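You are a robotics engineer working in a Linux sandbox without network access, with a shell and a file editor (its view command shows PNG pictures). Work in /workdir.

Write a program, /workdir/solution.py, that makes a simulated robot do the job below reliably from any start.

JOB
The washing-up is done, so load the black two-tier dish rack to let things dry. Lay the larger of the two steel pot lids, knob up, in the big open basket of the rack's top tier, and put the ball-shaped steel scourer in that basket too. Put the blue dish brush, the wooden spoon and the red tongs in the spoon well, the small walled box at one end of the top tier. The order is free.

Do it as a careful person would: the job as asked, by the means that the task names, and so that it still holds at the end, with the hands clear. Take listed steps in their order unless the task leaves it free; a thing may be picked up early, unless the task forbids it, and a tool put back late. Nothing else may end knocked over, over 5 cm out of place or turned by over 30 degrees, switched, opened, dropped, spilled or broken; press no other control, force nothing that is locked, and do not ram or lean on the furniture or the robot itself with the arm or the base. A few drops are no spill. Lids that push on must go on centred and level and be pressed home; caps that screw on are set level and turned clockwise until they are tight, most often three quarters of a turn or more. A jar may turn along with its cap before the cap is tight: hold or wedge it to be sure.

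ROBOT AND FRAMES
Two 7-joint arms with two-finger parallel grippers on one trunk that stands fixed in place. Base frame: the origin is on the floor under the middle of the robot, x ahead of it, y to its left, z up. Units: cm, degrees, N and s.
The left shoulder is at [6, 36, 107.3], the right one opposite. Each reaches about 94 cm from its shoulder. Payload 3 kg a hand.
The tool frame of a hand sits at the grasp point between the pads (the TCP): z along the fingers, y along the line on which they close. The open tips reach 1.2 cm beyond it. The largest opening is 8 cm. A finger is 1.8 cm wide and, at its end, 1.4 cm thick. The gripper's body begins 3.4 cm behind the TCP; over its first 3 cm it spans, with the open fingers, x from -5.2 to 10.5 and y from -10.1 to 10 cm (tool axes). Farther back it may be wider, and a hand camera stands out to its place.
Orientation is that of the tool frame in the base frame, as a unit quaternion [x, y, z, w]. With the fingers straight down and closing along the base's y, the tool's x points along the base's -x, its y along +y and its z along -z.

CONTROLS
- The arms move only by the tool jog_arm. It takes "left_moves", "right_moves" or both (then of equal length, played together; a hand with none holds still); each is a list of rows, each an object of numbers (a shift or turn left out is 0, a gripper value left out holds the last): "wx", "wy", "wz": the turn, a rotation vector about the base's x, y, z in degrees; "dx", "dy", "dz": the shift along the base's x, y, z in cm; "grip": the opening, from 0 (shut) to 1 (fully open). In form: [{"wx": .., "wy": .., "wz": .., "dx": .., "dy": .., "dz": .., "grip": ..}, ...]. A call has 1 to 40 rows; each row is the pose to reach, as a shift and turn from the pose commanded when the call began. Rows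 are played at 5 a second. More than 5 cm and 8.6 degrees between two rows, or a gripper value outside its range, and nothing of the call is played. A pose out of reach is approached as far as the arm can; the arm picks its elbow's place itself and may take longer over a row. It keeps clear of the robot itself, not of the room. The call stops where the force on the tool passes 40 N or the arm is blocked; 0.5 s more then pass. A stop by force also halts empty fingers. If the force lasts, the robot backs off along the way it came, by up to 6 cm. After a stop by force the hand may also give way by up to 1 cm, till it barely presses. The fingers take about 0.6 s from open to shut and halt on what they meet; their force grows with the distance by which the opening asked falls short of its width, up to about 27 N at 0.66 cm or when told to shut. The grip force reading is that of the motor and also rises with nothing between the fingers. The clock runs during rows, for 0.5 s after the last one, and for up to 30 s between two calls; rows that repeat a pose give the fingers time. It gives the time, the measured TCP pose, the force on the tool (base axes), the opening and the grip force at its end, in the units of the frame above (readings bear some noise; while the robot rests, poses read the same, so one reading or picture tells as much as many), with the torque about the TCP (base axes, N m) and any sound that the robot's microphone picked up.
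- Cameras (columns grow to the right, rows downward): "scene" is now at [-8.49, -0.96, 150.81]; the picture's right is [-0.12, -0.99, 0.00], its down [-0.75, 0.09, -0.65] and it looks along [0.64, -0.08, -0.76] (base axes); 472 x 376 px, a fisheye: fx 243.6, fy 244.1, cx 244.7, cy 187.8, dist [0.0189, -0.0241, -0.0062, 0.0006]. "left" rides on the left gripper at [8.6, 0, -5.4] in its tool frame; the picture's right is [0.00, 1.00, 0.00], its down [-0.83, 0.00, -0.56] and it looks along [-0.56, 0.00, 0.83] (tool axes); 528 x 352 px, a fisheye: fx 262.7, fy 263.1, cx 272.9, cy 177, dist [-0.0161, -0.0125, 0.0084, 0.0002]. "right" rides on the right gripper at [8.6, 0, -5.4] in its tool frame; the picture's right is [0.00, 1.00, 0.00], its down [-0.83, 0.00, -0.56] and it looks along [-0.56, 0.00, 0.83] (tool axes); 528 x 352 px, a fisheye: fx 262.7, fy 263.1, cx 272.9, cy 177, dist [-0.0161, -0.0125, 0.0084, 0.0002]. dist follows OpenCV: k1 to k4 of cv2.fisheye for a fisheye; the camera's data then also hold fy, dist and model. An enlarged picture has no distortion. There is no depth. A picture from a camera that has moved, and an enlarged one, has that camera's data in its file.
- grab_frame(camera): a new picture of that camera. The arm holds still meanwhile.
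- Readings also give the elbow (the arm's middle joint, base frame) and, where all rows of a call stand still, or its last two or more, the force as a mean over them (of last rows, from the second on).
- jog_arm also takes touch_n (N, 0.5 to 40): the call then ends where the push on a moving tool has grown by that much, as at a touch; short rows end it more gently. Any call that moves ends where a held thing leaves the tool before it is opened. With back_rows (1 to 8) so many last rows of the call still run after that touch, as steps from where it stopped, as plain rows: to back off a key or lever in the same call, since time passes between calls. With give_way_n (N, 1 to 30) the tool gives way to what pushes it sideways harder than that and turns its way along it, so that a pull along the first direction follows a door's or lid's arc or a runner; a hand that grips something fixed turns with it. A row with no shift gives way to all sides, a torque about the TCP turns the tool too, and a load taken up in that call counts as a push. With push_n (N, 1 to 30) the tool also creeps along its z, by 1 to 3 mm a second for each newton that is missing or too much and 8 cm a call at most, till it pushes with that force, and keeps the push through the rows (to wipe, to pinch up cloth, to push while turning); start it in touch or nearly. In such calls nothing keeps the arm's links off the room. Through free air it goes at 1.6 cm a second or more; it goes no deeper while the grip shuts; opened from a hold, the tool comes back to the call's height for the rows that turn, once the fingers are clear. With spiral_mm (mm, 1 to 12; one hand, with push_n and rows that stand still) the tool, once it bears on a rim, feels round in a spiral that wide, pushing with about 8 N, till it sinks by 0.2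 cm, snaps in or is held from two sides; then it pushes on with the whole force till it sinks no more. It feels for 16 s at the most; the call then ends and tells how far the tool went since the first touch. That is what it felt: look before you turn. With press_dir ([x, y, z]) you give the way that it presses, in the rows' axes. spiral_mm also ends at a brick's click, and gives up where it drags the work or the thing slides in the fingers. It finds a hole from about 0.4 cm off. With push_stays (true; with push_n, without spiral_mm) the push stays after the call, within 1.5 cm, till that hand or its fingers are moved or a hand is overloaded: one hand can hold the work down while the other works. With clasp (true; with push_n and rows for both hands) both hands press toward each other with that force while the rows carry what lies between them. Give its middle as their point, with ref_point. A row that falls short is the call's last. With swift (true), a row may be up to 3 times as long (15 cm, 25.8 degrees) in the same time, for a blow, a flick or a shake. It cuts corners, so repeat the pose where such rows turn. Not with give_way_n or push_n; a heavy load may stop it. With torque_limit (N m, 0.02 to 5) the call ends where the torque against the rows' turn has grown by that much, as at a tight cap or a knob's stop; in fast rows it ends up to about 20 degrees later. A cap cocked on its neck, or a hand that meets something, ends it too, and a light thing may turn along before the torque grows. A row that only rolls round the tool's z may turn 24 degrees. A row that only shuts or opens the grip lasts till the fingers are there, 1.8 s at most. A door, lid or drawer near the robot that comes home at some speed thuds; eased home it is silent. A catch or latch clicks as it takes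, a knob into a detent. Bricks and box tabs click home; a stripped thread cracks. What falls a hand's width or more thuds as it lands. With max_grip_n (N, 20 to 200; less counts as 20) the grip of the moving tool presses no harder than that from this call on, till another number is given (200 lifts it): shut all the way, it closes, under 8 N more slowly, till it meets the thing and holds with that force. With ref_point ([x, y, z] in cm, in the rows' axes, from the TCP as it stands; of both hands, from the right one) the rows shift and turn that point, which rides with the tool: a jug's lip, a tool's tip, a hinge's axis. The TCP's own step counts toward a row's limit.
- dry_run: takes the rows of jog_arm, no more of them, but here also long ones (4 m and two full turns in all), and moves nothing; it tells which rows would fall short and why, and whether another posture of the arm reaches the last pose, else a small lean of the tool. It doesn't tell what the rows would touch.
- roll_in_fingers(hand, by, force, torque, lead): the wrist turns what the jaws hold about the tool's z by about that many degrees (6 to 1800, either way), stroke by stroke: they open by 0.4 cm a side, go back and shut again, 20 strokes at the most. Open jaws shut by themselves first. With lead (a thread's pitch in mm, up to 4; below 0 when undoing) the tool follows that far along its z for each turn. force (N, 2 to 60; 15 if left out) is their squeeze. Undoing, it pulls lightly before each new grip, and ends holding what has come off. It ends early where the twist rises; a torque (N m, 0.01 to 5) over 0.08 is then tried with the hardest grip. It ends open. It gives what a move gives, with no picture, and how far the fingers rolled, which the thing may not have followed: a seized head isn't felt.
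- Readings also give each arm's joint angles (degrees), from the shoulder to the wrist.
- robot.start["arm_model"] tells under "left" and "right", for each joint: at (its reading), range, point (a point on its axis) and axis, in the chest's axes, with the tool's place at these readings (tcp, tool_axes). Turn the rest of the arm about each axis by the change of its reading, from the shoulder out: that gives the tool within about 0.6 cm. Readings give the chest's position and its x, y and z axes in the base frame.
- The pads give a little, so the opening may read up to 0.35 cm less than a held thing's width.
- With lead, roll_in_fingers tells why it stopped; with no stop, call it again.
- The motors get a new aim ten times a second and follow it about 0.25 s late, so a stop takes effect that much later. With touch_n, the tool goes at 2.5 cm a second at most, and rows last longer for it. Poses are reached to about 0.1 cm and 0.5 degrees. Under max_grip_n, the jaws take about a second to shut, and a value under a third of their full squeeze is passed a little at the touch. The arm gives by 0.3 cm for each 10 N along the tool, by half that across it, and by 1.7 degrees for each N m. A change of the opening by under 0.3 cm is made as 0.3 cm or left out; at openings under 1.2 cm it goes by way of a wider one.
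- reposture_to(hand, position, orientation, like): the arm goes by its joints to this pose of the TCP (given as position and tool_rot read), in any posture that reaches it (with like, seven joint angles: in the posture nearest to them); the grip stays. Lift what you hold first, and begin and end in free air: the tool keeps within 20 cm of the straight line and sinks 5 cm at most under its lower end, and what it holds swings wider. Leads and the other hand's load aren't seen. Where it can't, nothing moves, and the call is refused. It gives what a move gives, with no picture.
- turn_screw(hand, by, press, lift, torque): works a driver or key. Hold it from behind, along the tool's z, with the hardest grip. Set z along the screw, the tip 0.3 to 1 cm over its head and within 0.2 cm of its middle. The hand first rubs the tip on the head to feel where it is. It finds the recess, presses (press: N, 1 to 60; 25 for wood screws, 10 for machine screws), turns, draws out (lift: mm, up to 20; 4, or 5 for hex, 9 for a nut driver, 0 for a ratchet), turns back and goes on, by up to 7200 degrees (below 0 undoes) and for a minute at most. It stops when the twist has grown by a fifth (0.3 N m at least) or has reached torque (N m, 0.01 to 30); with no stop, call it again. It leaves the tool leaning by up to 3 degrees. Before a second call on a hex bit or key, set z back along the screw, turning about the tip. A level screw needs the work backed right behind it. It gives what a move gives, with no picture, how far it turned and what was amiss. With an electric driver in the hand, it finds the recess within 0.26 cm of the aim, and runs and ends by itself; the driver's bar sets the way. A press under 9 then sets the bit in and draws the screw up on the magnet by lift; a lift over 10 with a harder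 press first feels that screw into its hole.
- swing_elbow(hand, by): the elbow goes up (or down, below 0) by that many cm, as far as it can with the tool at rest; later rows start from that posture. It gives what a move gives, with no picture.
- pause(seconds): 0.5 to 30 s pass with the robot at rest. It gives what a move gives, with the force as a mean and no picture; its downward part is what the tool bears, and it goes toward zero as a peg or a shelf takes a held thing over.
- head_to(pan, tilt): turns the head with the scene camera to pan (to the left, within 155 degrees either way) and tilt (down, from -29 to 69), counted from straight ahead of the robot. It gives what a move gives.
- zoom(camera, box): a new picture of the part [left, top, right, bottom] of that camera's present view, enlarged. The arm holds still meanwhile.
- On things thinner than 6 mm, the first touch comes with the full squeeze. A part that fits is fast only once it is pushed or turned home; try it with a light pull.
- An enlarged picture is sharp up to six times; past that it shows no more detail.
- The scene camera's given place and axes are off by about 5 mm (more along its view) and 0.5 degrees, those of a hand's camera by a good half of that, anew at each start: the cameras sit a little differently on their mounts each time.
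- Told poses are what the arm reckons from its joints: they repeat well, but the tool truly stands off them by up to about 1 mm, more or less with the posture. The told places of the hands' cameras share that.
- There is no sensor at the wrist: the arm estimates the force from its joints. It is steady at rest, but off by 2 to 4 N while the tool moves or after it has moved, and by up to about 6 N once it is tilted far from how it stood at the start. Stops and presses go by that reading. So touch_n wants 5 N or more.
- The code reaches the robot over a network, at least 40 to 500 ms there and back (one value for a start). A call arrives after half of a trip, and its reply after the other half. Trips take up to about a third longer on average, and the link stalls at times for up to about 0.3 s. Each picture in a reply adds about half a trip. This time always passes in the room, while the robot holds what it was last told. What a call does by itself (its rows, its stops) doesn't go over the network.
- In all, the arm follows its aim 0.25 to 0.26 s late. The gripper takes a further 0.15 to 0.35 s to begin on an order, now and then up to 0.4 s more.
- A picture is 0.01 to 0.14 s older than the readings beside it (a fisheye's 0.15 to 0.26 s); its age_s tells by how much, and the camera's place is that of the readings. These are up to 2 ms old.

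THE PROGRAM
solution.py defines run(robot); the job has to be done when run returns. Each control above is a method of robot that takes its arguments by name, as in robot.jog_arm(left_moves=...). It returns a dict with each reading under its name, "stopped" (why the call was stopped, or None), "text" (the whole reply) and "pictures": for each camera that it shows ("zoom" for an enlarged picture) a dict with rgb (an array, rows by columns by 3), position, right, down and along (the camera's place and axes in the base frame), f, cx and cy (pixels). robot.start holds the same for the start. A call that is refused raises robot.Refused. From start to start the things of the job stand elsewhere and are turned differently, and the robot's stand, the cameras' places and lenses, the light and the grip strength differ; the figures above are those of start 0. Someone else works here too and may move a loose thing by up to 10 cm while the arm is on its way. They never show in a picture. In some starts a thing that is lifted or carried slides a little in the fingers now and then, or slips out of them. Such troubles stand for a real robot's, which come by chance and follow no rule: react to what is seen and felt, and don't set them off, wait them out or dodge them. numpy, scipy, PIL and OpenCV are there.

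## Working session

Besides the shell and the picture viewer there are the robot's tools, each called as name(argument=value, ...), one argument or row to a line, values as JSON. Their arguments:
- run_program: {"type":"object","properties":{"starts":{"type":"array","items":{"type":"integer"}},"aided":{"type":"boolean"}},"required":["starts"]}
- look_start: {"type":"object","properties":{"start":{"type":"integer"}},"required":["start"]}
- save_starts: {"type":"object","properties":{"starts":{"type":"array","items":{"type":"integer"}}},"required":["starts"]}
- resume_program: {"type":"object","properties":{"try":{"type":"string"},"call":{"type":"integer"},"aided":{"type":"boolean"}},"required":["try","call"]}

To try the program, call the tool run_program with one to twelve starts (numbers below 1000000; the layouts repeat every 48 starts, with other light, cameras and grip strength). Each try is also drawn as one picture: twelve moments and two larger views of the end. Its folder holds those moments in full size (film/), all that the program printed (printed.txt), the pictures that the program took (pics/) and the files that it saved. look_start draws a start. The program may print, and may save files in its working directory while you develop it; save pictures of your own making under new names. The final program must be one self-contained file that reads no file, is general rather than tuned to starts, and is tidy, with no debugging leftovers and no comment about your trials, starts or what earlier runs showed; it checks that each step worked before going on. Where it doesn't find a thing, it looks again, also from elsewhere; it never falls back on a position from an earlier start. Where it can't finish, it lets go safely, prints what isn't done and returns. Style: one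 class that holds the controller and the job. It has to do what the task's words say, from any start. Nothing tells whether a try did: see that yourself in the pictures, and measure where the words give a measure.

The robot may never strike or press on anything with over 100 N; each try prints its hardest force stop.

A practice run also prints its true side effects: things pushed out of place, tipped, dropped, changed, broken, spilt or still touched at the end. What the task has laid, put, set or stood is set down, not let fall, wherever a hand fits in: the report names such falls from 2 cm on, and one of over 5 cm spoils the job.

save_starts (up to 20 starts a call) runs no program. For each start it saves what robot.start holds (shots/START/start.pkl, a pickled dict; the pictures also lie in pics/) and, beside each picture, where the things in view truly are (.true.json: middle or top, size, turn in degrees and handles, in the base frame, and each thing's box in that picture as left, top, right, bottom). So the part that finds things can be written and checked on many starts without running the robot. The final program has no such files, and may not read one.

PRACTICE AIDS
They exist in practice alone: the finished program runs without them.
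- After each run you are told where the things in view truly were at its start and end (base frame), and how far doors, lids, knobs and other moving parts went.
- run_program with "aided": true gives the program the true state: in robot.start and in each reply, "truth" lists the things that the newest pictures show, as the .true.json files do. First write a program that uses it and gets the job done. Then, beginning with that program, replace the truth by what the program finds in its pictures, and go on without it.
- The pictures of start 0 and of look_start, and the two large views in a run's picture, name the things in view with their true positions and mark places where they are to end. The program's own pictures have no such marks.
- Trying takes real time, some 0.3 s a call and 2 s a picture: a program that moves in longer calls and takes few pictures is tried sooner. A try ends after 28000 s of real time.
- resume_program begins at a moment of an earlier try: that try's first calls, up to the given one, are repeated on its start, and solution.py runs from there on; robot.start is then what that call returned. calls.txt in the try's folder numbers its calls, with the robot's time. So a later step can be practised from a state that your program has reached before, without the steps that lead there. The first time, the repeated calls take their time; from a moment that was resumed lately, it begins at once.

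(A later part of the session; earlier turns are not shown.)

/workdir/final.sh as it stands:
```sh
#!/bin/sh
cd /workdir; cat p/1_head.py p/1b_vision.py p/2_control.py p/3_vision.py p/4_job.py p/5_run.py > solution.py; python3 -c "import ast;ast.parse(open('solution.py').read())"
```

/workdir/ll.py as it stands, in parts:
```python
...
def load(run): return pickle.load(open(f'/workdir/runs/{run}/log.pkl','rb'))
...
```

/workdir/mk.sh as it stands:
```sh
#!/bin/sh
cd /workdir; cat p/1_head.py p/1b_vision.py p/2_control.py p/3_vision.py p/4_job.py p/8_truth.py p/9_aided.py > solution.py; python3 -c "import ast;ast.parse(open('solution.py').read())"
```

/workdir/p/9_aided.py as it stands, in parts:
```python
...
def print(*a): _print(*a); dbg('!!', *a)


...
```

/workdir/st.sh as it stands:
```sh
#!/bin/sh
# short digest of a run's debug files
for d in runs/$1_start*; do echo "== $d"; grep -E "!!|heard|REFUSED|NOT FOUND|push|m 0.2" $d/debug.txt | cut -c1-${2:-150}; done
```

```bash
cd /workdir/p && cat 1b_vision.py 3_vision.py; cat mk.sh final.sh st.sh
```

```text
# Pictures

# How each zone is looked at, in the rack's frame: by which hand, from which spots (x, y, z and the hand's lean
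# toward the robot), the corners of the zone, and the heights at which things are sought there.
ZONES = {
    'left': ('left', [(-10, 44, 45, 10), (0, 46, 43, 10), (0, 68, 42, 10), (-10, 66, 44, 10)],
             [(-18, 21), (36, 95)], (0, 2, 4, 7, 10)),
    'right': ('right', [(-10, -47, 43, 10), (1, -48, 42, 10), (1, -35, 43, 10), (-10, -34, 44, 10)],
              [(-20, -68), (34, -21)], (0, 2, 4, 7, 10)),
    'rack': ('right', [(-10, -14, 58, 10), (-5, 2, 57, 10), (-28, 16, 56, -5), (-5, 16, 56, 10)],
             [(-20, -30), (22, 40)], (18, 20, 22, 24, 26, 28, 30, 32)),
}
SECOND_LOOK_OFFSET = np.array([-6, 5, 4, -8])

# The rating from which a fit counts as the thing.
SURE = {LID: 0.45, SCOURER: 0.6, SPOON: 0.48, TONGS: 0.45, BRUSH: 0.55}


def make_view(shot):
    rotation = np.array([shot['right'], shot['down'], shot['along']], float)
    lens = np.array([[shot['f'], 0, shot['cx']], [0, shot['f'], shot['cy']], [0, 0, 1]])
    rgb = np.asarray(shot['rgb'], np.float32)
    return dict(rgb=rgb, tone=np.log(blur(rgb, 0.8) + 6), clear=np.ones(rgb.shape[:2], np.float32),
                position=np.array(shot['position'], float), matrix=lens @ rotation)


def hide_fingers(view, tool, opening):
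    """Marks the part of a hand camera's view that its own fingers may cover."""
    rows, columns = np.indices(view['clear'].shape)
    rays = np.dstack([columns, rows, np.ones_like(rows)]) @ np.linalg.inv(view['matrix']).T @ tool[:3, :3]
    origin = carried(np.linalg.inv(tool), view['position'])
    _, aside, ahead = np.moveaxis(origin + rays * (origin[0] / np.maximum(-rays[..., :1], 1e-3)), 2, 0)
    view['clear'][(ahead < -2.6) | ((ahead < 2.4) & (np.abs(aside) > opening / 2 - 0.7))] = 0


def project(view, points):
    pixels = (np.asarray(points, float) - view['position']) @ view['matrix'].T
    return pixels[..., :2] / np.maximum(pixels[..., 2:], 1e-3)


def from_above(view, image, area, height, scale):
    """An image of the view as a map of the level plane at this height; rows run along x and columns along y."""
    plane = np.column_stack([Y / scale, X / scale, np.append(area[0], height) - view['position']])
    size = ((area[1] - area[0]) * scale).astype(int)[::-1].tolist()
    return cv2.warpPerspective(image, view['matrix'] @ plane, size, flags=cv2.INTER_LINEAR | cv2.WARP_INVERSE_MAP)


def blur(image, sigma):
    return cv2.GaussianBlur(image, (0, 0), sigma)


def agreement(views, area, heights, scale):
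    """For each height, a map of how well the patterns in the views agree when laid on that plane."""
    patterns = [np.log(view['rgb'].mean(2) + 10) for view in views]
    maps = []
    for height in heights:
        flat = [from_above(view, pattern, area, height, scale) for view, pattern in zip(views, patterns)]
        seen = [cv2.erode(from_above(view, view['clear'], area, height, scale), np.ones((9, 9))) > 0.99
                for view in views]
        flat = [image - blur(image, 0.8 * scale) for image in flat]
        power = [blur(image ** 2, 0.6 * scale) + 1e-3 for image in flat]
        total, pairs = 0, 0
        for i in range(len(views)):
            for k in range(i):
                both = seen[i] & seen[k]
                total = total + both * blur(flat[i] * flat[k], 0.6 * scale) / np.sqrt(power[i] * power[k])
                pairs = pairs + both
        maps.append(total / np.maximum(pairs, 3))
    return np.array(maps)


def measure_relief(views, area, heights, scale=4):
    """Points on the surfaces that stand above the lowest of the heights."""
    match = agreement(views, area, heights, scale)
    best = ndimage.maximum_filter1d(match, 9, axis=0)
    sharp = match - ndimage.minimum_filter1d(match, 13, axis=0) > 0.3
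    surface = (match == best) & (match > 0.62) & sharp
    surface[:2] = surface[-1] = False
    labels, count = ndimage.label(surface, np.ones((3, 3, 3)))
    surface &= (np.bincount(labels.ravel()) > 1.5 * scale ** 2)[labels]
    level, i, k = np.nonzero(surface[:, ::2, ::2])
    return np.column_stack([area[0][0] + 2 * i / scale, area[0][1] + 2 * k / scale, heights[level]])


def sample(view, image, points):
    """The image's values at these points in space; zero outside of it."""
    pixels = project(view, points).astype(np.float32)
    return cv2.remap(image, pixels.reshape(-1, *pixels.shape[-2:]), None, cv2.INTER_LINEAR)


def ramp(values, none, full):
    return np.clip((values - none) / (full - none), 0, 1)


def tangle(light):
    """How far the fine pattern round each pixel runs in all directions alike, unlike an edge."""
    down, across = np.gradient(light - blur(light, 2.5))
    a, b, c = blur(down ** 2, 4), blur(down * across, 4), blur(across ** 2, 4)
    return ramp(np.hypot(a - c, 2 * b) / (a + c + 1e-4), 0.7, 0.4) * ramp(np.sqrt(a + c), 0.015, 0.03)


def likeness(view, name):
    """How much each pixel has the thing's colour, judged against the counter's, and whether it can be seen."""
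    red, green, blue = np.moveaxis(view['tone'], 2, 0)
    light = view['tone'].mean(2)
    if name == RACK:
        like = ramp(light, -0.2, -1.5)
    elif name == TONGS:
        like = ramp(red - green, 0.15, 0.55) * ramp(green - blue, 0.3, 0.1)
    elif name == BRUSH:
        like = ramp(blue - red, 0.35, 0.6)
    elif name == SPOON:
        like = ramp(red - green, 0.08, 0.2) * ramp(red - green, 0.6, 0.45) * ramp(green - blue, 0.05, 0.18)
    elif name == WIRES:
        sharp = np.log(view['rgb'].mean(2) + 6)
        grain = blur(np.abs(sharp - blur(sharp, 1.2)), 3)
        like = ramp(grain / np.percentile(grain, 98), 0.35, 0.8)
    else:
        like = ramp(blue - red, -0.02, 0.2) * ramp(blue - red, 0.6, 0.45)
        if name == LID:
            like *= ramp(light, -0.3, 0.1)
        else:
            like *= ramp(blur(light, 3), -1.1, -0.8) * ramp(blur(light, 3), 0.8, 0.5) * tangle(light)
    like = 0.7 * blur(like, 1.2) + 0.3 * blur(like, 4)
    return np.dstack([like * view['clear'], view['clear']])


def support(views, maps, points):
    """The mean likeness of each point over the views that see it, and how many do."""
    total = sum(sample(view, like, points) for view, like in zip(views, maps))
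    lacking = np.maximum(min(len(views), 2) - total[..., 1], 0)
    return (total[..., 0] + 0.3 * lacking) / (total[..., 1] + lacking), total[..., 1]


def outline(name):
    """The points of a thing's outline, with a weight that is negative for those beside it."""
    on, beside = OUTLINES[name]
    return np.array(balls(on, 1 / len(on)) + balls(beside, -1 / len(beside)))


def nudged(T, steps, pivot):
    """The pose after each small step: a shift and a turn about the pivot, in its own frame."""
    rotations = Rotation.from_rotvec(steps[:, 3:], degrees=True).as_matrix()
    return T @ pose(steps[:, :3] + pivot - rotations @ pivot, rotations)


def refine(rate, T, spread, pivot=np.zeros(3)):
    """Climbs to the best-rated pose near this one, by random steps that begin with the given spread."""
    chance = np.random.default_rng(0)
    for size in 0.8 ** np.arange(14):
        steps = chance.normal(size=(160, 6)) * spread * size
        best = steps[np.argsort(-rate(nudged(T, steps, pivot)))[:10]]
        T = nudged(T, best.mean(0, keepdims=True), pivot)[0]
    return T


def guesses(name, spots, support_there):
    """Poses of a utensil along lines through two spots of its colour."""
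    chance = np.random.default_rng(0)
    seeds = spots[support_there >= 0.55 * support_there.max()]
    first, second = seeds[chance.integers(len(seeds), size=(2, 40000))]
    apart = np.flatnonzero(np.abs(np.linalg.norm(second - first, axis=1) - 16) < 10)[:12000]
    lines = pointing(first[apart], (second - first)[apart])
    steps = np.zeros((len(lines), 6))
    steps[:, 0] = chance.uniform(-0.7 * LENGTH[name], 0, len(lines))
    steps[:, 3] = 45 * chance.integers(8, size=len(lines))
    return nudged(lines, steps, np.zeros(3)) @ np.linalg.inv(leg_frame(name == TONGS))


def rater(name, views, model):
    """A function that rates poses of the thing, from 0 to 1, by the views and by how it would rest there."""
    maps = [likeness(view, name) for view in views]

    def rate(poses):
        rating = support(views, maps, carried(poses, model))[0] @ model[:, 3]
        if name in SHAPES:
            heights = undersides(name, poses) - COUNTER
            at_foot = heights[:, SHAPES[name][:, 0] < 11].min(1)
            rating -= 0.1 * np.maximum(-heights.min(1) - 0.3, 0) + 0.03 * np.clip(at_foot, 0, 2) * (at_foot < 14)
            rating -= np.maximum(np.abs(poses[:, 2, 0]) - 0.8, 0)
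        return rating
    return rate


def best_fit(rate, poses, spread, pivot=np.zeros(3)):
    """Refines the most promising of the poses and returns the best one with its rating."""
    ratings = np.concatenate([rate(part) for part in np.array_split(poses, len(poses) // 4000 + 1)])
    fits = np.array([refine(rate, T, spread, pivot) for T in poses[np.argsort(-ratings)[:8]]])
    return fits[rate(fits).argmax()], rate(fits).max()


def locate(name, views, spots):
    """The pose of the thing that fits the views best, and its rating."""
    rate = rater(name, views, outline(name))
    if name in ROUND:
        return best_fit(rate, pose(spots.reshape(-1, 3)), [1, 1, 1, 4, 4, 0] if name == LID else [1, 1, 1, 0, 0, 0])
    poses = guesses(name, spots.reshape(-1, 3), support(views, [likeness(v, name) for v in views], spots)[0].ravel())
    if not len(poses):
        return None, 0
    found, _ = best_fit(rate, poses, [1.5, 0.6, 0.6, 25, 4, 4], middle(name))
    sides = [pointing(found[:3, 3], found[:3, 0]) @ rolled(roll) for roll in (0, 90, 180, 270)]
    return best_fit(rate, np.array([found, *sides]), [0.6, 0.5, 0.5, 6, 3, 3], middle(name))

    # Seeing

    def picture(self, camera):
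        """An undistorted picture, with its colours set off against those of the counter."""
        box = [100, 0, 450, 350] if camera in HANDS else [105, 50, 385, 330]
        view = make_view(self.robot.zoom(camera=camera, box=box)['pictures']['zoom'])
        if camera in HANDS:
            hide_fingers(view, self.tool(camera), self.width(camera))
        if self.rack is not None and camera not in self.counter_tone:
            side = -1 if camera == 'right' else 1
            strip = carried(self.rack, grid(range(-10, 16), side * np.arange(36, 60), 0).reshape(-1, 3))
            tones = sample(view, np.dstack([view['tone'], view['clear']]), strip)[0]
            if (tones[:, 3] > 0.99).sum() > 60:
                self.counter_tone[camera] = np.median(tones[tones[:, 3] > 0.99, :3], axis=0)
        view['tone'] -= self.counter_tone.get(camera, np.median(view['tone']))
        return view

    def look_from(self, hand, frame, spot):
        """A picture from above, with the camera at this spot of the frame."""
        stance = frame[:3, :3] @ turn(Y, spot[3]) @ FINGERS_DOWN
        self.go_to(hand, pose(carried(frame, spot[:3]) - stance @ CAMERA_PLACE, stance))
        return self.picture(hand)

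    def find_rack(self):
        """Fits the rack's top rim and the well's walls to pictures from high above the counter."""
        self.make_way_for('right')
        places = grid(np.arange(48, 85, 0.7), np.arange(-60, 20, 0.7), COUNTER).reshape(-1, 3)
        poses = np.concatenate([pose(places, turn(UP, yaw)) for yaw in range(-12, 13, 3)])
        for y in (-24, -8, -40):
            view = self.look_from('right', np.eye(4), (50, y, COUNTER + 65, 10))
            rack, rating = best_fit(rater(RACK, [view], outline(RACK)), poses, [0.6, 0.6, 0, 0, 0, 1.5])
            if rating > 0.25:
                self.rack = rack
                self.survey('rack', 0)
                return
        raise RuntimeError('the dish rack was not found')

    def survey(self, zone, offset):
        """Looks at a zone from several sides. This also renews the rack's pose or the relief of the counter."""
        hand, spots, bounds, _ = ZONES[zone]
        self.avoid_all_but()
        self.make_way_for(hand)
        if self.width(hand) < FULL_OPENING - 0.3:
            self.grip(hand, FULL_OPENING)
        views = [self.look_from(hand, self.rack, np.add(spot, offset)) for spot in spots]
        if zone == 'rack':
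            steps = grid(np.arange(-7.8, 8, 0.6), np.arange(-6, 6.1, 0.6), 0, 0, 0, range(-9, 10, 3)).reshape(-1, 6)
            rate = rater(RACK, views, outline(RACK))
            rack, rating = best_fit(rate, nudged(self.rack, steps, np.zeros(3)), [0.4, 0.4, 0, 0, 0, 1])
            if rating > 0.25:
                self.rack = rack
        else:
            relief = measure_relief(sum(self.surveys[zone], views), self.rack[:2, 3] + bounds,
                                    COUNTER + np.arange(0, 14, 0.5))
            self.relief[zone] = relief[self.rack_gap(relief) > 2]
        return views

    def zone_of(self, point):
        x, y, z = carried(np.linalg.inv(self.rack), point)
        return 'rack' if abs(y) < RIM_Y + (9 if z > 14 else 0) else 'left' if y > 0 else 'right'

    def seek(self, name, zone, looks):
        """The pose of the thing if it is in this zone, judged by that many surveys."""
        surveys = self.surveys.setdefault(zone, [])
        while len(surveys) < looks:
            surveys.append(self.survey(zone, SECOND_LOOK_OFFSET * len(surveys)))
        _, _, (low, high), heights = ZONES[zone]
        heights = np.array(heights) + (0 if name in ROUND else 1)
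        spots = grid(heights, np.arange(low[0], high[0], 0.8), np.arange(low[1], high[1], 0.8))[..., [1, 2, 0]]
        place, rating = locate(name, sum(surveys, []), carried(self.rack, spots.reshape(-1, *spots.shape[2:])))
        if place is None or self.zone_of(carried(place, middle(name))) != zone:
            return None
        # What went into the rack earlier may now be half hidden under other things.
        if rating < SURE[name] * (0.5 if name in self.stowed and self.is_stowed(name, place) else 1):
            return None
        flat = laid_flat(name, place)
        if np.abs(np.sort(undersides(name, flat)) - np.sort(undersides(name, place))).max() < 2:
            return flat
        return place if name in ROUND else pointing(place[:3, 3], place[:3, 0]) @ rolled(quarter_roll(place))

    def find(self, name, least_looks=1):
        """The pose of a thing. It is sought where it is likely to be, then elsewhere, then from other spots too.

        What seems to lie badly in the rack gets a second look before the hands disturb it.
        """
        for looks, zone in product(range(least_looks, 3), sorted(ZONES, key=lambda zone: zone != self.likely_zone[name])):
            place = self.seek(name, zone, looks)
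            if place is not None and zone == 'rack' and not self.is_stowed(name, place):
                place = self.seek(name, zone, 2)
            if place is not None:
                self.likely_zone[name] = zone
                return place
        raise RuntimeError('it was not found')

    def recheck(self, hand, name, place):
        """Looks at the thing from close by, and returns the small level move that corrects its pose."""
        view = self.picture(hand)
        look = WIRES if name == SCOURER else name
        model = outline(look)
        model = model[sample(view, cv2.erode(view['clear'], np.ones((25, 25)), borderValue=0),
                             carried(place, model))[0] > 0.99]
        in_view = model[model[:, 3] > 0, 3].sum()
        if in_view < 0.15:
            return np.eye(4)
        model[:, 3] /= in_view
        rate = rater(look, [view], model)
        centre = pose(carried(place, model[:, :3].mean(0)))

        def rate_move(moved):
            return rate(moved @ np.linalg.inv(centre) @ place) - 0.02 * ((moved - centre)[:, :3] ** 2).sum((1, 2))

        moved = refine(rate_move, centre, [0.5, 0.5, 0, 0, 0, 0 if name in ROUND else 1])
        if rate_move(moved[None])[0] < 0.35 or np.linalg.norm((moved - centre)[:3, 3]) > 1.6:
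            raise RuntimeError('it is no longer where it was seen')
        return moved @ np.linalg.inv(centre)

    def watch_well(self):
        """Turns the head to where utensils are held before they go into the well, and notes the counter's colour."""
        x, y, z = carried(self.rack, [-5, 28, 36]) - HEAD
        self.command('head_to', pan=float(np.degrees(np.arctan2(y, x))),
                     tilt=float(np.degrees(np.arctan2(-z, np.hypot(x, y)))))
        self.picture('scene')

    def measure_hold(self, hand, name, hold):
        """The tool's pose in the frame of the utensil, which may have slid along or swung between the pads."""
        rate = rater(name, [self.picture('scene')], outline(name))
        steps = grid(range(-8, 9), 0, range(-2, 3), 0, range(-80, 81, 4), 0).reshape(-1, 6)
        tool = self.tool(hand)
        seen, rating = best_fit(lambda moved: rate(moved @ np.linalg.inv(hold)), nudged(tool, steps, np.zeros(3)),
                                [0.5, 0, 0.5, 0, 2, 0])
        if rating < 0.3:
            return hold
        change = np.linalg.inv(seen) @ tool
        return pose((hold @ change - hold)[0, 3] * X) @ hold @ pose([0, 0, 0], change[:3, :3])

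    def is_stowed(self, name, place):
        local = np.linalg.inv(self.rack) @ place
        x, y, z = carried(local, middle(name))
        if name == LID:
            return abs(x - 1) < 3.5 and -13 < y < -1.5 and TIER_FLOOR < z < ARCH_TOP + 1.6 and local[2, 2] > 0.99
        if name == SCOURER:
            return abs(x) < 12 and -21.5 < y < DIVIDER_Y - 1 and TIER_FLOOR - 3 < z < ARCH_TOP + 1.5
        ends = carried(local, [X, (LENGTH[name] - 1) * X])
        end_x, end_y, end_z = ends[ends[:, 2].argmin()]
        return (WELL_FRONT - 2 < end_x < WELL_BACK + 0.7 and DIVIDER_Y - 1.5 < end_y < RIM_Y - 2
                and TIER_FLOOR - 4 < end_z < 24.5)cat: mk.sh: No such file or directory
cat: final.sh: No such file or directory
cat: st.sh: No such file or directory
```

```bash
cd /workdir; ls; cat mk.sh final.sh st.sh; cat p/9_aided.py; cat runs/021_start74/debug.txt | head -120
```

```text
a.png
a.txt
all.txt
b.png
b.txt
dev.py
ed.py
final.sh
geo.py
kin.py
lib0.py
ll.py
lv.py
m0.png
m1.png
mk.sh
mkx.sh
mont.py
o103.png
o113.png
old
p
pics
rp.py
runs
shots
solution.py
src
st.sh
start0
t1.py
t10.py
t11.py
t12.py
t13.py
t2.py
t3.py
t4.py
t5.py
t6.py
t7.py
t8.py
t8.txt
t8_brush.txt
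t8_lid.txt
t8_scourer.txt
t8_spoon.txt
t8_tongs.txt
t8a.txt
t8b.txt
t9.py
v1.py
v10.py
v11.py
v12.py
v13.py
v14.py
v15.py
v16.py
v17.py
v18.py
v19.py
v2.py
v20.py
v21.py
v22.py
v23.py
v24.py
v25.py
v25.sh
v3.py
v4.py
v5.py
v6.py
v7.py
v8.py
v9.py
vv.py
x
#!/bin/sh
cd /workdir; cat p/1_head.py p/1b_vision.py p/2_control.py p/3_vision.py p/4_job.py p/8_truth.py p/9_aided.py > solution.py; python3 -c "import ast;ast.parse(open('solution.py').read())"
#!/bin/sh
cd /workdir; cat p/1_head.py p/1b_vision.py p/2_control.py p/3_vision.py p/4_job.py p/5_run.py > solution.py; python3 -c "import ast;ast.parse(open('solution.py').read())"
#!/bin/sh
# short digest of a run's debug files
for d in runs/$1_start*; do echo "== $d"; grep -E "!!|heard|REFUSED|NOT FOUND|push|m 0.2" $d/debug.txt | cut -c1-${2:-150}; done


import pickle, time
DBG = open('debug.txt', 'w')
_print = print
def dbg(*a): _print(*a, file=DBG, flush=True)
def print(*a): _print(*a); dbg('!!', *a)


class Tap:
    """Counts calls, logs replies and keeps the newest truth."""
    def __init__(self, robot):
        self.r, self.start, self.Refused, self.n, self.truth, self.fresh = robot, robot.start, robot.Refused, 0, {}, []
        self.note(robot.start)

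    def note(self, reply):
        if reply.get('pictures'): self.shot = reply['pictures'].get('zoom')
        if reply.get('truth') is not None and reply.get('pictures'):
            self.fresh = [t['name'] for t in reply['truth']]
            for t in reply['truth']: self.truth[t['name']] = t

    def __getattr__(self, name):
        def call(**kw):
            self.n += 1
            try: reply = getattr(self.r, name)(**kw)
            except self.Refused as e:
                self.n -= 1; h = kw.get('hand'); dbg('   REFUSED', name, e, *([np.array(self.last[h + '_joint angles']), np.array(kw['like']), self.last[h + '_position'], np.array(kw['position'])] if h else [])); raise
            self.note(reply); self.last = reply if 'left_position' in reply else self.last
            extra = [l for l in reply['text'].split('\n') if not l.startswith(('left_', 'right_', 'chest', 'head', 'time_s')) and 'joints allow' not in l and l.strip() and not l.startswith('stops so far')]
            if name in ('jog_arm', 'reposture_to') and (reply.get('stopped') or extra):
                h = kw.get('hand') or ('left' if 'left_moves' in kw else 'right')
                why = (reply.get('stopped') or '').split('): ')[-1][:45].replace('the force on the tool changed by as much as w', 'touch')
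                dbg('   #%d %s t=%.0f %s w%s' % (self.n, name[:4], reply['time_s'], reply[h + '_position'], reply[h + '_gripper_width']), why, *[e[:150] for e in extra if not e.startswith('stopped')])
            return reply
        return call


class Logged(DishRackJob):
    def __init__(self, robot):
        super().__init__(Tap(robot)); self.log = []; self.tag = 'rack wide'
        np.set_printoptions(precision=1, suppress=True, linewidth=200)

    def say(self, *a): dbg('#%d t=%.0f' % (self.robot.n, self.state['time_s']), *a)

    def picture(self, camera):
        view = super().picture(camera); shot = self.robot.shot; hand = camera if camera in HANDS else getattr(self, 'busy', 'left')
        self.log.append(dict(tag=self.tag, n=self.robot.n, hand=camera, tool=self.tool(hand), width=self.width(hand), truth=dict(self.robot.truth), fresh=self.robot.fresh,
                             rack=self.rack, extra=getattr(self, 'extra', None), granite=self.counter_tone.get(camera),
                             shot={k: v for k, v in shot.items() if k != 'rgb'}, png=cv2.imencode('.png', np.asarray(shot['rgb']))[1]))
        return view

    def survey(self, zone, offset):
        self.tag = 'survey %s %d' % (zone, self.robot.n)
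        views = super().survey(zone, offset); w = self.robot.truth.get('dish rack spoon well'); self.tag = 'other'
        if zone == 'rack':
            now = np.r_[self.rack[:2, 3], np.degrees(np.arcsin(self.rack[1, 0]))]
            if np.abs(now - getattr(self, 'told', 0)).max() > 0.5:
                self.told = now; self.say('rack', now, *(['true', true_rack(w)[:2, 3], w['yaw']] if w else []))
        return views

    def off(self, name, place):
        t = self.robot.truth.get(TRUE_NAMES[name])
        return 'err %s' % (carried(place, HANDLE[name]) - (t.get('handles') or [t['centre']])[0]) if t else ''

    def find(self, name, least_looks=1):
        try: place = super().find(name, least_looks)
        except RuntimeError: self.say('NOT FOUND', name, self.robot.truth.get(TRUE_NAMES[name], {}).get('centre')); raise
        t = self.robot.truth.get(TRUE_NAMES[name]); ok = self.is_stowed(name, place)
        if not (ok and name in getattr(self, 'said', {})):
            self.say('found', name, self.in_rack_frame(name, place), 'dir', place[:3, 0] if name not in ROUND else place[:3, 2], 'roll', quarter_roll(place), self.off(name, place),
                     *(['STOWED', carried(np.linalg.inv(self.rack), t['centre']) if t else '', t and t['tilt']] if ok else []))
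        if ok: self.said = {**getattr(self, 'said', {}), name: 1}
        return place

    def recheck(self, hand, name, place):
        self.tag = 'hover ' + name; self.extra = place
        move = super().recheck(hand, name, place)
        dbg('   hover', carried(move @ place, HANDLE[name]) - carried(place, HANDLE[name]), self.off(name, move @ place))
        return move

    def measure_hold(self, hand, name, hold):
        self.tag = 'held ' + name; self.extra = hold; self.busy = hand
        new = super().measure_hold(hand, name, hold)
        dbg('   held w', self.width(hand), 'foot moved', np.linalg.inv(new)[:3, 3] - np.linalg.inv(hold)[:3, 3], self.off(name, self.tool(hand) @ np.linalg.inv(hold)), self.off(name, self.tool(hand) @ np.linalg.inv(new)))
        return new

    def grip(self, hand, opening):
        before = self.width(hand); super().grip(hand, opening)
        if self.tool(hand)[2, 3] < 112 and opening > 7 and before > 3: dbg('   opened', before, '->', self.width(hand), self.state[f'{hand}_finger_force'], 'y', self.tool(hand)[:3, 1])

    def plan_step(self, name, place, generous=True):
        t0 = time.time(); plan = super().plan_step(name, place, generous)
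        if not plan: dbg('!! no plan', generous); return plan
        kind = 'push' if 'push' in plan else 'direct' if plan['into_rack'] else 'relay'
        dbg('   plan', plan['hand'], kind, 'm', self.margin, 'cost %.1f' % plan['cost'], 'hold', plan.get('hold', np.eye(4))[:3, 3], 'z', (plan.get('pick') if kind != 'push' else plan['push'][2:])[0][:3, 2], *(['put', plan['put'][0][:3, 3]] if kind != 'push' else []), '%.0fs' % (time.time() - t0))
        return plan


def run(robot):
    job = Logged(robot)
    try:
        job.run()
    finally:
        pickle.dump(job.log, open('log.pkl', 'wb'))
#11 t=15 rack [ 63.7 -24.8   0. ] true [ 63.6 -24.9] 180.0
#22 t=33 found large lid [-3.4 37.1  0. ] dir [0. 0. 1.] roll 0 err [ 0.1 -0.3  0. ]
   plan right direct m 1.0 cost 4.1 hold [0. 0. 5.] z [ 0.3 -0.1 -1. ] put [ 63.9 -28.6 112.6] 0s
   hover [-0.1  0.5  0. ] err [0.  0.2 0. ]
   #36 jog_ t=68 [63.97, -28.58, 113.37] w4.06 touch
#49 t=88 found large lid [ 0.2 -3.7 21.9] dir [-0.  0.  1.] roll 0 err [-0.1  0.1 -0.5] STOWED [ 0.3 -3.8 25.2] 0
#58 t=102 found scourer [ 1.9 58.3  0. ] dir [0. 0. 1.] roll 0 err [ 0.3 -0.4  0. ]
   plan left relay m 1.0 cost 0.4 hold [0.  0.  2.1] z [ 0.  0. -1.] put [62.6 14.3 88.1] 7s
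   hover [-0.6 -0.1  0. ] err [-0.3 -0.4  0. ]
   #65 jog_ t=122 [64.92, 33.48, 88.11] w4.81 the held thing left the tool; the commanded p
   #71 jog_ t=135 [62.63, 14.29, 88.12] w3.95 touch
   opened 3.95 -> 7.96 0.1 y [ 1.  -0.3  0. ]
#83 t=154 found scourer [-1.  38.4  0. ] dir [0. 0. 1.] roll 0 err [-0.  -0.9  0. ]
   plan right direct m 1.0 cost 7.2 hold [0.  0.  2.1] z [ 0.  0. -1.] put [ 64.4 -42.1 107.6] 1s
   hover [0.  1.1 0. ] err [-0.   0.2  0. ]
   #94 jog_ t=178 [59.39, 10.92, 111.3] w1.51 the held thing left the tool; the commanded p
!! scourer: it has left the fingers
   #95 jog_ t=180 [59.38, 10.9, 111.28] w7.54  heard: thud
#150 t=258 NOT FOUND scourer [17.8, 41.4, 1.7]
#150 t=258 found wooden spoon [ 1.3 69.2  0.6] dir [ 1. -0.  0.] roll 0 err [-0.1 -0.3  0. ]
   plan left direct m 1.0 cost 4.3 hold [21.   0.   0.7] z [ 0.  0. -1.] put [ 55.3  -0.2 118.2] 0s
   hover [-0.4  0.4  0. ] err [-0.5  0.   0. ]
   held w 1.12 foot moved [-0.2  0.   0. ] err [ 0.  -0.4 -0.4] err [ 0.  -0.5 -0.5]
#179 t=323 found wooden spoon [-8.5 20.  26.3] dir [-0.   0.8  0.6] roll 180 err [-0.1 -0.2 -0.3] STOWED [-8.5 20.  26.8] 39
#187 t=335 found tongs [  5.2 -32.6   1.5] dir [ 1. -0.  0.] roll 0 err [-0. -0.  0.]
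   plan right direct m 1.0 cost 15.7 hold [18.1 -2.4  0.9] z [ 0.2  0.3 -0.9] put [ 64.1  -3.1 117.8] 0s
   hover [-0.   0.2  0. ] err [-0.1  0.2  0. ]
   held w 0.31 foot moved [-0.8  0.1  2. ] err [-0.  -1.1  1.3] err [ 0.1 -0.9  0.4]
   #211 jog_ t=405 [72.8, -60.06, 89.37] w0.31 touch
!! tongs: it has shifted in the fingers
#237 t=442 found tongs [  5.1 -31.4   1.5] dir [1. 0. 0.] roll -180 err [-0.   0.1  0. ]
   plan right direct m 1.0 cost 19.0 hold [18.1  2.4 -0.9] z [ 0.2  0.3 -0.9] put [ 64.   -3.  117.8] 0s
   hover [-0.1  0.1  0. ] err [-0.1  0.2  0. ]
   held w 0.36 foot moved [-0.1  0.   0.1] err [ 0.2 -0.3 -0.1] err [ 0.2 -0.3 -0.1]
   #256 jog_ t=493 [63.97, -2.88, 117.51] w0.36 touch
#270 t=514 found tongs [-1.8 19.8 26.1] dir [-0.1  0.8  0.6] roll 0 err [ 0.2  0.5 -0.5] STOWED [-3.4 19.8 26.9] 38
#280 t=530 found dish brush [17.  55.7  1.9] dir [-0.   1.  -0.1] roll 0 err [-0.2 -0.2 -0. ]
   plan left direct m 1.0 cost 12.9 hold [20.5  0.2  0.9] z [ 0.2 -0.1 -1. ] put [ 57.6  -2.2 120.3] 0s
   hover [-0.3 -0.3  0. ] err [-0.5 -0.6 -0. ]
   held w 2.42 foot moved [0. 0. 0.] err [ 0.1 -0.3 -0.4] err [ 0.1 -0.3 -0.4]
   #295 jog_ t=571 [57.52, -1.95, 120.31] w2.42 touch
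#307 t=591 found dish brush [-5.9 17.5 27.1] dir [-0.1  0.9  0.5] roll 180 err [ 0.  -0.1 -0.3] STOWED [-5.6 17.8 26.8] 44
#352 t=653 NOT FOUND scourer [17.8, 41.4, 1.7]
!! Not done: scourer: it was not found
```

```bash
cd /workdir; ls runs/021_start74 runs/021_start74/film; sed -n 1,140p runs/021_start74/calls.txt | cut -c1-260
```

```text
runs/021_start74:
calls.txt
debug.txt
film
film.png
log.pkl
pics
printed.txt
solution.py

runs/021_start74/film:
00_0s.png
01_25s.png
02_50s.png
03_94s.png
04_125s.png
05_160s.png
06_201s.png
07_251s.png
08_317s.png
09_447s.png
10_556s.png
11_661s.png
1 2.4 s reposture_to
2 4.2 s reposture_to
3 4.5 s zoom
4 8.0 s reposture_to
5 8.2 s zoom
6 10.5 s reposture_to
7 10.7 s zoom
8 12.8 s reposture_to
9 13.1 s zoom
10 15.2 s reposture_to
11 15.5 s zoom
12 18.0 s head_to
13 18.3 s zoom
14 22.0 s reposture_to
15 24.9 s reposture_to
16 25.1 s zoom
17 27.8 s reposture_to
18 28.0 s zoom
19 30.3 s reposture_to
20 30.6 s zoom
21 32.6 s reposture_to
22 32.8 s zoom
23 36.9 s reposture_to
24 39.2 s reposture_to
25 41.6 s reposture_to
26 42.7 s jog_arm
27 45.9 s jog_arm
28 46.1 s zoom
29 47.4 s jog_arm
30 50.0 s jog_arm
31 52.0 s jog_arm
32 53.5 s jog_arm
33 57.3 s jog_arm
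34 59.6 s reposture_to
35 65.1 s jog_arm
36 67.9 s jog_arm
37 69.2 s jog_arm
38 71.7 s jog_arm
39 73.3 s jog_arm
40 74.6 s jog_arm
41 76.9 s reposture_to
42 79.2 s reposture_to
43 79.4 s zoom
44 81.6 s reposture_to
45 81.8 s zoom
46 84.8 s reposture_to
47 85.0 s zoom
48 87.9 s reposture_to
49 88.2 s zoom
50 93.9 s reposture_to
51 96.0 s reposture_to
52 96.3 s zoom
53 98.1 s reposture_to
54 98.3 s zoom
55 99.9 s reposture_to
56 100.2 s zoom
57 102.2 s reposture_to
58 102.4 s zoom
59 111.5 s reposture_to
60 112.7 s jog_arm
61 116.3 s jog_arm
62 116.5 s zoom
63 117.8 s jog_arm
64 120.3 s jog_arm
65 121.8 s jog_arm
66 123.8 s jog_arm
67 124.9 s jog_arm
68 127.0 s jog_arm
69 128.4 s reposture_to
70 129.4 s jog_arm
71 135.3 s jog_arm
72 137.0 s jog_arm
73 139.6 s jog_arm
74 143.2 s jog_arm
75 145.4 s reposture_to
76 147.5 s reposture_to
77 147.7 s zoom
78 149.6 s reposture_to
79 149.9 s zoom
80 151.6 s reposture_to
81 151.9 s zoom
82 153.9 s reposture_to
83 154.1 s zoom
84 157.6 s reposture_to
85 159.7 s reposture_to
86 162.5 s reposture_to
87 164.4 s jog_arm
88 167.9 s jog_arm
89 168.2 s zoom
90 169.6 s jog_arm
91 172.2 s jog_arm
92 174.2 s jog_arm
93 175.7 s jog_arm
94 178.1 s jog_arm
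95 179.8 s jog_arm
96 182.0 s jog_arm
97 183.5 s jog_arm
98 185.7 s reposture_to
99 188.4 s reposture_to
100 188.7 s zoom
101 191.0 s reposture_to
102 191.2 s zoom
103 193.3 s reposture_to
104 193.6 s zoom
105 196.5 s reposture_to
106 196.8 s zoom
107 201.0 s reposture_to
108 203.2 s reposture_to
109 203.4 s zoom
110 205.3 s reposture_to
111 205.5 s zoom
112 207.3 s reposture_to
113 207.5 s zoom
114 209.5 s reposture_to
115 209.8 s zoom
116 212.7 s reposture_to
117 215.5 s reposture_to
118 215.7 s zoom
119 216.9 s reposture_to
120 217.1 s zoom
121 218.6 s reposture_to
122 218.9 s zoom
123 220.7 s reposture_to
124 220.9 s zoom
125 224.3 s reposture_to
126 226.9 s reposture_to
127 227.2 s zoom
128 229.6 s reposture_to
129 229.8 s zoom
130 232.2 s reposture_to
131 232.5 s zoom
132 234.9 s reposture_to
133 235.2 s zoom
134 238.4 s reposture_to
135 240.5 s reposture_to
136 240.7 s zoom
137 242.6 s reposture_to
138 242.8 s zoom
139 244.9 s reposture_to
140 245.1 s zoom
```

```bash
cd /workdir; for r in 015 016 017 018 019 020 021; do for d in runs/${r}_start*; do [ -f $d/debug.txt ] && awk -v d=$d '/found/{name=$0} /left the tool/{print d, substr(name,1,45), substr($0,1,70)}' $d/debug.txt; done; done; echo; grep -c "hold \[0.  0.  2.1\]" runs/0{17,20,21}_start*/debug.txt | awk -F: '{s+=$2} END{print s}'
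```

```text
runs/015_start2     #16 jog_ t=128 [70.65, 36.08, 90.96] w3.16 the held thing left the 
runs/017_start14 #117 t=196 found wooden spoon [ 0.9 70.2  0.6    #128 jog_ t=217 [74.6, 39.68, 93.8] w0.0 the held thing left the to
runs/017_start17 #79 t=135 found scourer [ 2.7 59.4  0. ] dir     #88 jog_ t=158 [66.93, 34.15, 95.02] w0.0 the held thing left the t
runs/017_start40 #98 t=160 found scourer [ 1.7 43.9  0. ] dir     #107 jog_ t=179 [65.64, 13.99, 88.08] w4.11 the held thing left the
runs/020_start53 #192 t=390 found dish brush [16.9 55.5  1.9]     #202 jog_ t=411 [80.14, 38.95, 95.02] w0.0 the held thing left the 
runs/020_start61 #170 t=291 found wooden spoon [ 1.5 68.5  0.6    #181 jog_ t=312 [71.02, 44.98, 94.33] w0.0 the held thing left the 
runs/020_start68 #50 t=81 found large lid [ 2.7 34.3  0. ] dir    #61 repo t=107 [64.55, -17.87, 122.53] w0.0 the held thing left the
runs/020_start68 #50 t=81 found large lid [ 2.7 34.3  0. ] dir !! large lid: the right arm was stopped on its way: stopped (right han
runs/021_start61 #191 t=355 found dish brush [16.6 56.1  1.9]     #201 jog_ t=373 [80.23, 37.9, 95.09] w0.0 the held thing left the t
runs/021_start61 #222 t=404 found dish brush [16.9 57.   1.9]     #232 repo t=425 [72.31, 26.82, 96.46] w0.0 the held thing left the 
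runs/021_start61 #222 t=404 found dish brush [16.9 57.   1.9]  !! dish brush: the left arm was stopped on its way: stopped (left hand
runs/021_start73 #155 t=276 found tongs [  2.9 -30.8   1.5] di    #163 jog_ t=292 [62.6, -59.04, 94.94] w0.0 the held thing left the 
runs/021_start74 #58 t=102 found scourer [ 1.9 58.3  0. ] dir     #65 jog_ t=122 [64.92, 33.48, 88.11] w4.81 the held thing left the 
runs/021_start74 #83 t=154 found scourer [-1.  38.4  0. ] dir     #94 jog_ t=178 [59.39, 10.92, 111.3] w1.51 the held thing left the 
runs/021_start75 #80 t=132 found scourer [-0.9 39.5  0. ] dir     #89 jog_ t=150 [62.64, 14.31, 88.06] w4.46 the held thing left the 
runs/021_start79 #113 t=193 found scourer [-1.3 38.6  0. ] dir    #122 jog_ t=211 [62.61, 14.56, 88.07] w4.58 the held thing left the

64
```

View /workdir/runs/021_start74/film.png

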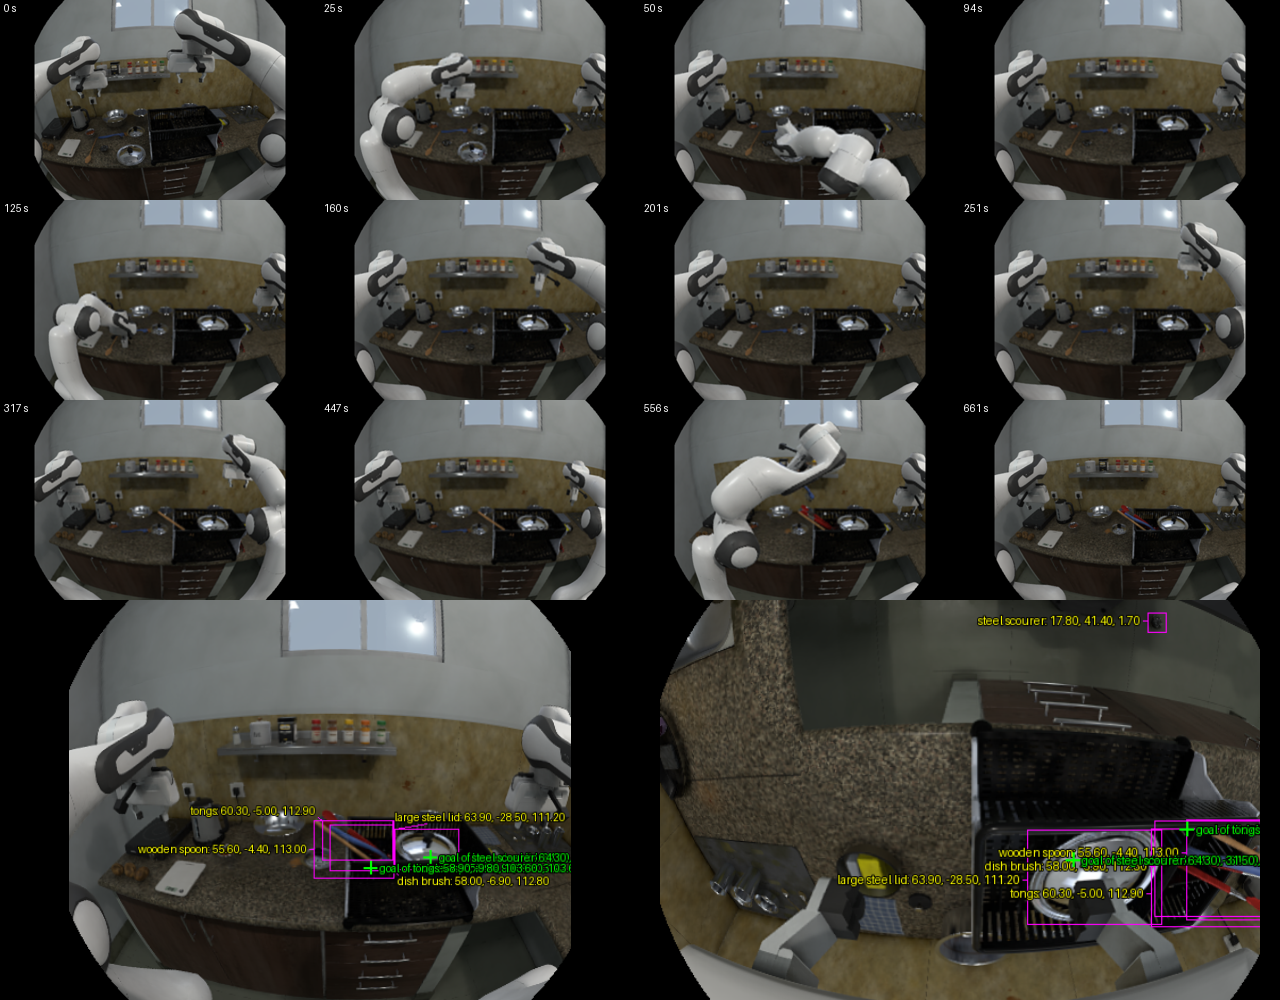

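```bash
cd /workdir; grep -A6 -B4 "#88 jog" runs/017_start17/debug.txt | cut -c1-170; echo; grep -B5 -A8 "#16 jog" runs/015_start2/debug.txt | cut -c1-170; cat > t14.py <<'E'
import pickle,sys,numpy as np
np.set_printoptions(precision=2,suppress=True)
for r in sys.argv[1:]:
    log=pickle.load(open(f'runs/{r}/log.pkl','rb'))
    for e in log:
        if e['tag'].startswith('hover scourer'):
            t=e['truth'].get('steel scourer')
            print(r,e['n'],e['hand'],e['tool'][:3,3],'x',e['tool'][:3,0],'y',e['tool'][:3,1],t)
E
python3 t14.py 021_start74 017_start17
```

```text
#70 t=122 found large lid [ 1.4 -4.1 22.3] dir [-0.  0.  1.] roll 0 err [-0.  -0.3 -0.1] STOWED [ 1.3 -3.7 25.2] 0
#79 t=135 found scourer [ 2.7 59.4  0. ] dir [0. 0. 1.] roll 0 err [-0.  0.  0.]
   plan left relay m 1.0 cost 0.3 hold [0.  0.  2.1] z [ 0.  0. -1.] put [63.  13.8 88.1] 7s
   hover [-0. -0.  0.] err [-0.1  0.   0. ]
   #88 jog_ t=158 [66.93, 34.15, 95.02] w0.0 the held thing left the tool; the commanded p
!! scourer: it is not in the fingers (opening 0.0 cm)
#100 t=175 found scourer [ 0.5 55.7  0. ] dir [0. 0. 1.] roll 0 err [0.1 0.2 0. ]
   plan left relay m 1.0 cost 0.5 hold [0.  0.  2.1] z [ 0.  0. -1.] put [63.  13.8 88.1] 7s
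   hover [ 0.2 -0.3  0. ] err [ 0.3 -0.1  0. ]
   #112 jog_ t=207 [63.01, 13.84, 88.12] w3.86 touch
   opened 3.86 -> 8.0 0.0 y [ 1. -0.  0.]

2.5 0 0 [(4.52, 17.2), (3.98, 27.1), (3.98, 27.3), (3.98, 27.3), (3.98, 27.3)]
   #16 jog_ t=128 [70.65, 36.08, 90.96] w3.16 the held thing left the tool; the commanded p
2.5 0.8 0 [(4.49, 20.7), (3.16, 0.1), (0.0, 21.4), (0.0, 21.1), (0.0, 21.3)]
   #20 jog_ t=142 [70.74, 36.08, 90.53] w0.0 the force on the tool passed its limit at 40 
2.5 1.4 0 [(3.98, 27.9), (3.94, 27.2), (3.94, 27.2), (3.94, 26.2), (3.94, 27.2)]
1.9 0 0 [(4.05, 26.3), (3.98, 25.2), (3.98, 25.1), (3.98, 25.0), (3.98, 24.6)]
1.9 0.8 0 [(4.05, 24.9), (3.94, 26.6), (3.94, 26.2), (3.94, 26.1), (3.94, 26.2)]
1.9 1.4 0 [(4.05, 24.5), (3.91, 26.8), (3.91, 27.1), (3.91, 27.5), (3.91, 27.3)]
1.5 0.8 0 [(4.15, 25.2), (3.94, 27.0), (3.94, 27.3), (3.94, 27.0), (3.94, 26.9)]
1.5 1.4 0 [(4.39, 23.5), (3.91, 27.6), (3.91, 27.1), (3.91, 27.3), (3.91, 27.2)]
021_start74 62 left [65.49 33.48 95.12] x [-0.26  0.97 -0.  ] y [0.97 0.26 0.  ] {'name': 'steel scourer', 'centre': [65.2, 33.9, 87.7], 'size': [7.4, 7.4, 3.5], 'yaw': 104.0, 'tilt': 0, 'foot_top_z': [86.0, 89.5]}
021_start74 89 right [62.62 13.69 95.13] x [ 0.71 -0.71 -0.  ] y [-0.71 -0.71  0.  ] {'name': 'steel scourer', 'centre': [62.7, 14.6, 87.7], 'size': [7.4, 7.4, 3.5], 'yaw': 73.0, 'tilt': 0, 'foot_top_z': [86.0, 89.5]}
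017_start17 84 left [66.89 34.15 95.1 ] x [-0.97 -0.26  0.  ] y [-0.26  0.97 -0.  ] {'name': 'steel scourer', 'centre': [67.0, 34.1, 87.7], 'size': [7.4, 7.4, 3.5], 'yaw': -106.0, 'tilt': 0, 'foot_top_z': [86.0, 89.5]}
017_start17 105 left [64.64 30.42 95.21] x [-0.5   0.87 -0.  ] y [ 0.87  0.5  -0.  ] {'name': 'steel scourer', 'centre': [64.6, 30.3, 87.7], 'size': [7.4, 7.4, 3.5], 'yaw': -20.0, 'tilt': 0, 'foot_top_z': [86.0, 89.5]}
017_start17 131 right [62.79 13.77 95.14] x [ 0.87 -0.5  -0.  ] y [-0.5  -0.87  0.  ] {'name': 'steel scourer', 'centre': [63.0, 14.0, 87.7], 'size': [7.4, 7.4, 3.5], 'yaw': -50.0, 'tilt': 0, 'foot_top_z': [86.0, 89.5]}
```

```bash
cd /workdir; cp solution.py old/sol_021.py; cat > solution.py <<'E'
import numpy as np
def run(robot):
    h='right'
    def jog(rows,**k):
        r=robot.jog_arm(right_moves=rows,**k); return r
    r=robot.start
    print(r['right_position'], r['right_gripper_width'])
    for w in (7.4,7,6.6,6.2,5.8,5.4,5,4.6,4.2,3.8,3.4,0):
        r=jog([{'grip':w/8}]*3)
        print(w,r['right_gripper_width'],r['right_finger_force'],r['stopped'], r['right_contact_force'])
    for w in (4.2,5,5.8,6.6,7.4,8):
        r=jog([{'grip':w/8}]*3)
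        print(w,r['right_gripper_width'],r['right_finger_force'],r['stopped'])
    for w in (6.6,6,5.5,5):
        r=jog([{'grip':w/8}]*3)
        print('hold',w,r['right_gripper_width'],r['right_finger_force'],r['stopped'])
        r=jog([{'dz':d} for d in (2,4,6,7)])
        print('  up',r['right_gripper_width'],r['right_finger_force'],r['stopped'],r['right_position'])
        g=robot.grab_frame(camera='right')
        print('  ',[t for t in g.get('truth',[]) if 'scourer' in t['name']])
        r=jog([{'dz':-d} for d in (2,4,6,7)])
        r=jog([{'grip':1}]*3)
E
```

```text
(no output)
```

resume_program(
  try="runs/021_start74",
  call=91,
  aided=true,
)

```text
start 74: the program ran to its end; ended at 233 s after 38 calls; force stops 0; side effects: scourer is still touched; scourer was dropped, not set down; steel scourer was let fall 7 cm into its place; picture: runs/022_start74/film.png
truly, at the start (base frame, cm): large steel lid middle [60.1, 12.6, 88.9], turned -180.0 degrees; dish rack top basket top [64.3, -31.5, 103.6], turned 180.0 degrees; steel scourer middle [65.2, 33.9, 87.7], turned 104.0 degrees; dish brush middle [81.0, 31.0, 88.0], turned -88.0 degrees; dish rack spoon well top [58.9, -9.8, 103.6], turned 180.0 degrees; wooden spoon middle [65.0, 45.0, 86.8], turned 180.0 degrees; tongs middle [69.4, -55.9, 87.5], turned 0.0 degrees
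truly, at the end (base frame, cm): large steel lid middle [63.9, -28.5, 111.2], turned 148.0 degrees; dish rack top basket top [64.3, -31.5, 103.6], turned 180.0 degrees; steel scourer middle [61.2, 12.8, 87.5], turned 62.0 degrees; dish brush middle [81.0, 31.0, 88.0], turned -88.0 degrees; wooden spoon middle [65.0, 45.0, 86.8], turned 180.0 degrees; small steel lid middle [88.0, 10.0, 88.7], turned 180.0 degrees; dish rack middle [62.5, -24.5, 99.7], turned 180.0 degrees; top drawer middle [77.9, -19.5, 72.4], slid to -0.0 (shut 0.0, open 51.5); lentil bowl middle [85.0, 52.5, 88.0], turned 180.0 degrees
truly, parts that move: kettle lid turns from 0 (shut) to 82 (open) degrees: -0 at the start, -0 to -0 on the way, -0 at the end; kitchen scale tare button slides from 0 (shut) to 2 (open) mm: -0 at the start, -0 to -0 on the way, -0 at the end; kettle switch turns from 0 (shut) to 14 (open) degrees: 0 at the start, 0 to 0 on the way, 0 at the end; top drawer slides from 0 (shut) to 515 (open) mm: -0 at the start, -0 to -0 on the way, -0 at the end; right low cupboard door turns from 0 (shut) to 108 (open) degrees: 0 at the start, 0 to 0 on the way, 0 at the end
[62.67, 14.76, 88.01] 8.01
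7.4 7.41 0.0 None [0.6, 2.4, -0.2]
7 6.89 1.2 stopped in row 3 (right hand): the held thing left the tool; the commanded pose is now the measured one [0.8, 2.5, -0.1]
6.6 5.88 7.0 stopped in row 3 (right hand): the held thing left the tool; the commanded pose is now the measured one [0.8, 2.4, -0.1]
6.2 6.03 3.9 stopped in row 3 (right hand): the held thing left the tool; the commanded pose is now the measured one [0.6, 2.4, -0.1]
5.8 6.81 0.0 stopped in row 3 (right hand): the held thing left the tool; the commanded pose is now the measured one [0.7, 2.4, 0.0]
5.4 5.51 4.5 None [0.8, 2.4, 0.0]
5 5.17 5.9 None [0.8, 2.4, 0.0]
4.6 4.78 9.0 stopped in row 3 (right hand): the held thing left the tool; the commanded pose is now the measured one [0.8, 2.4, 0.1]
4.2 4.5 13.2 None [0.7, 2.5, -0.1]
3.8 4.21 19.5 None [0.7, 2.4, 0.1]
3.4 4.03 25.1 None [0.7, 2.4, -0.1]
0 4.03 24.4 None [0.7, 2.5, -0.2]
4.2 4.52 13.0 None
5 4.76 21.0 None
5.8 5.9 3.1 None
6.6 6.63 1.3 None
7.4 7.44 0.1 None
8 8.01 0.0 None
hold 6.6 6.45 2.6 stopped in row 2 (right hand): the held thing left the tool; the commanded pose is now the measured one
  up 6.71 0.2 None [62.69, 14.83, 95.1]
   [{'name': 'steel scourer', 'centre': [62.8, 14.7, 87.7], 'size': [7.4, 7.4, 3.5], 'yaw': 73.0, 'tilt': 0, 'foot_top_z': [86.0, 89.5]}]
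hold 6 5.82 4.4 stopped in row 3 (right hand): the held thing left the tool; the commanded pose is now the measured one
  up 5.98 0.1 None [62.63, 14.72, 95.03]
   [{'name': 'steel scourer', 'centre': [62.7, 14.7, 87.7], 'size': [7.4, 7.4, 3.5], 'yaw': 72.0, 'tilt': 0, 'foot_top_z': [86.0, 89.5]}]
hold 5.5 5.49 0.7 stopped in row 3 (right hand): the held thing left the tool; the commanded pose is now the measured one
  up 4.99 12.4 stopped in row 4 (right hand): the held thing left the tool; the commanded pose is now the measured one [62.77, 14.91, 95.99]
   [{'name': 'steel scourer', 'centre': [62.9, 14.9, 94.0], 'size': [7.4, 7.4, 3.5], 'yaw': 69.0, 'tilt': 0, 'foot_top_z': [92.2, 95.8]}]
hold 5 4.76 0.5 stopped in row 1 (right hand): the held thing left the tool; the commanded pose is now the measured one
  up 4.99 0.2 None [62.97, 15.13, 97.22]
   [{'name': 'steel scourer', 'centre': [62.1, 13.8, 87.7], 'size': [7.4, 7.4, 3.5], 'yaw': 62.0, 'tilt': 0, 'foot_top_z': [86.0, 89.5]}]
```

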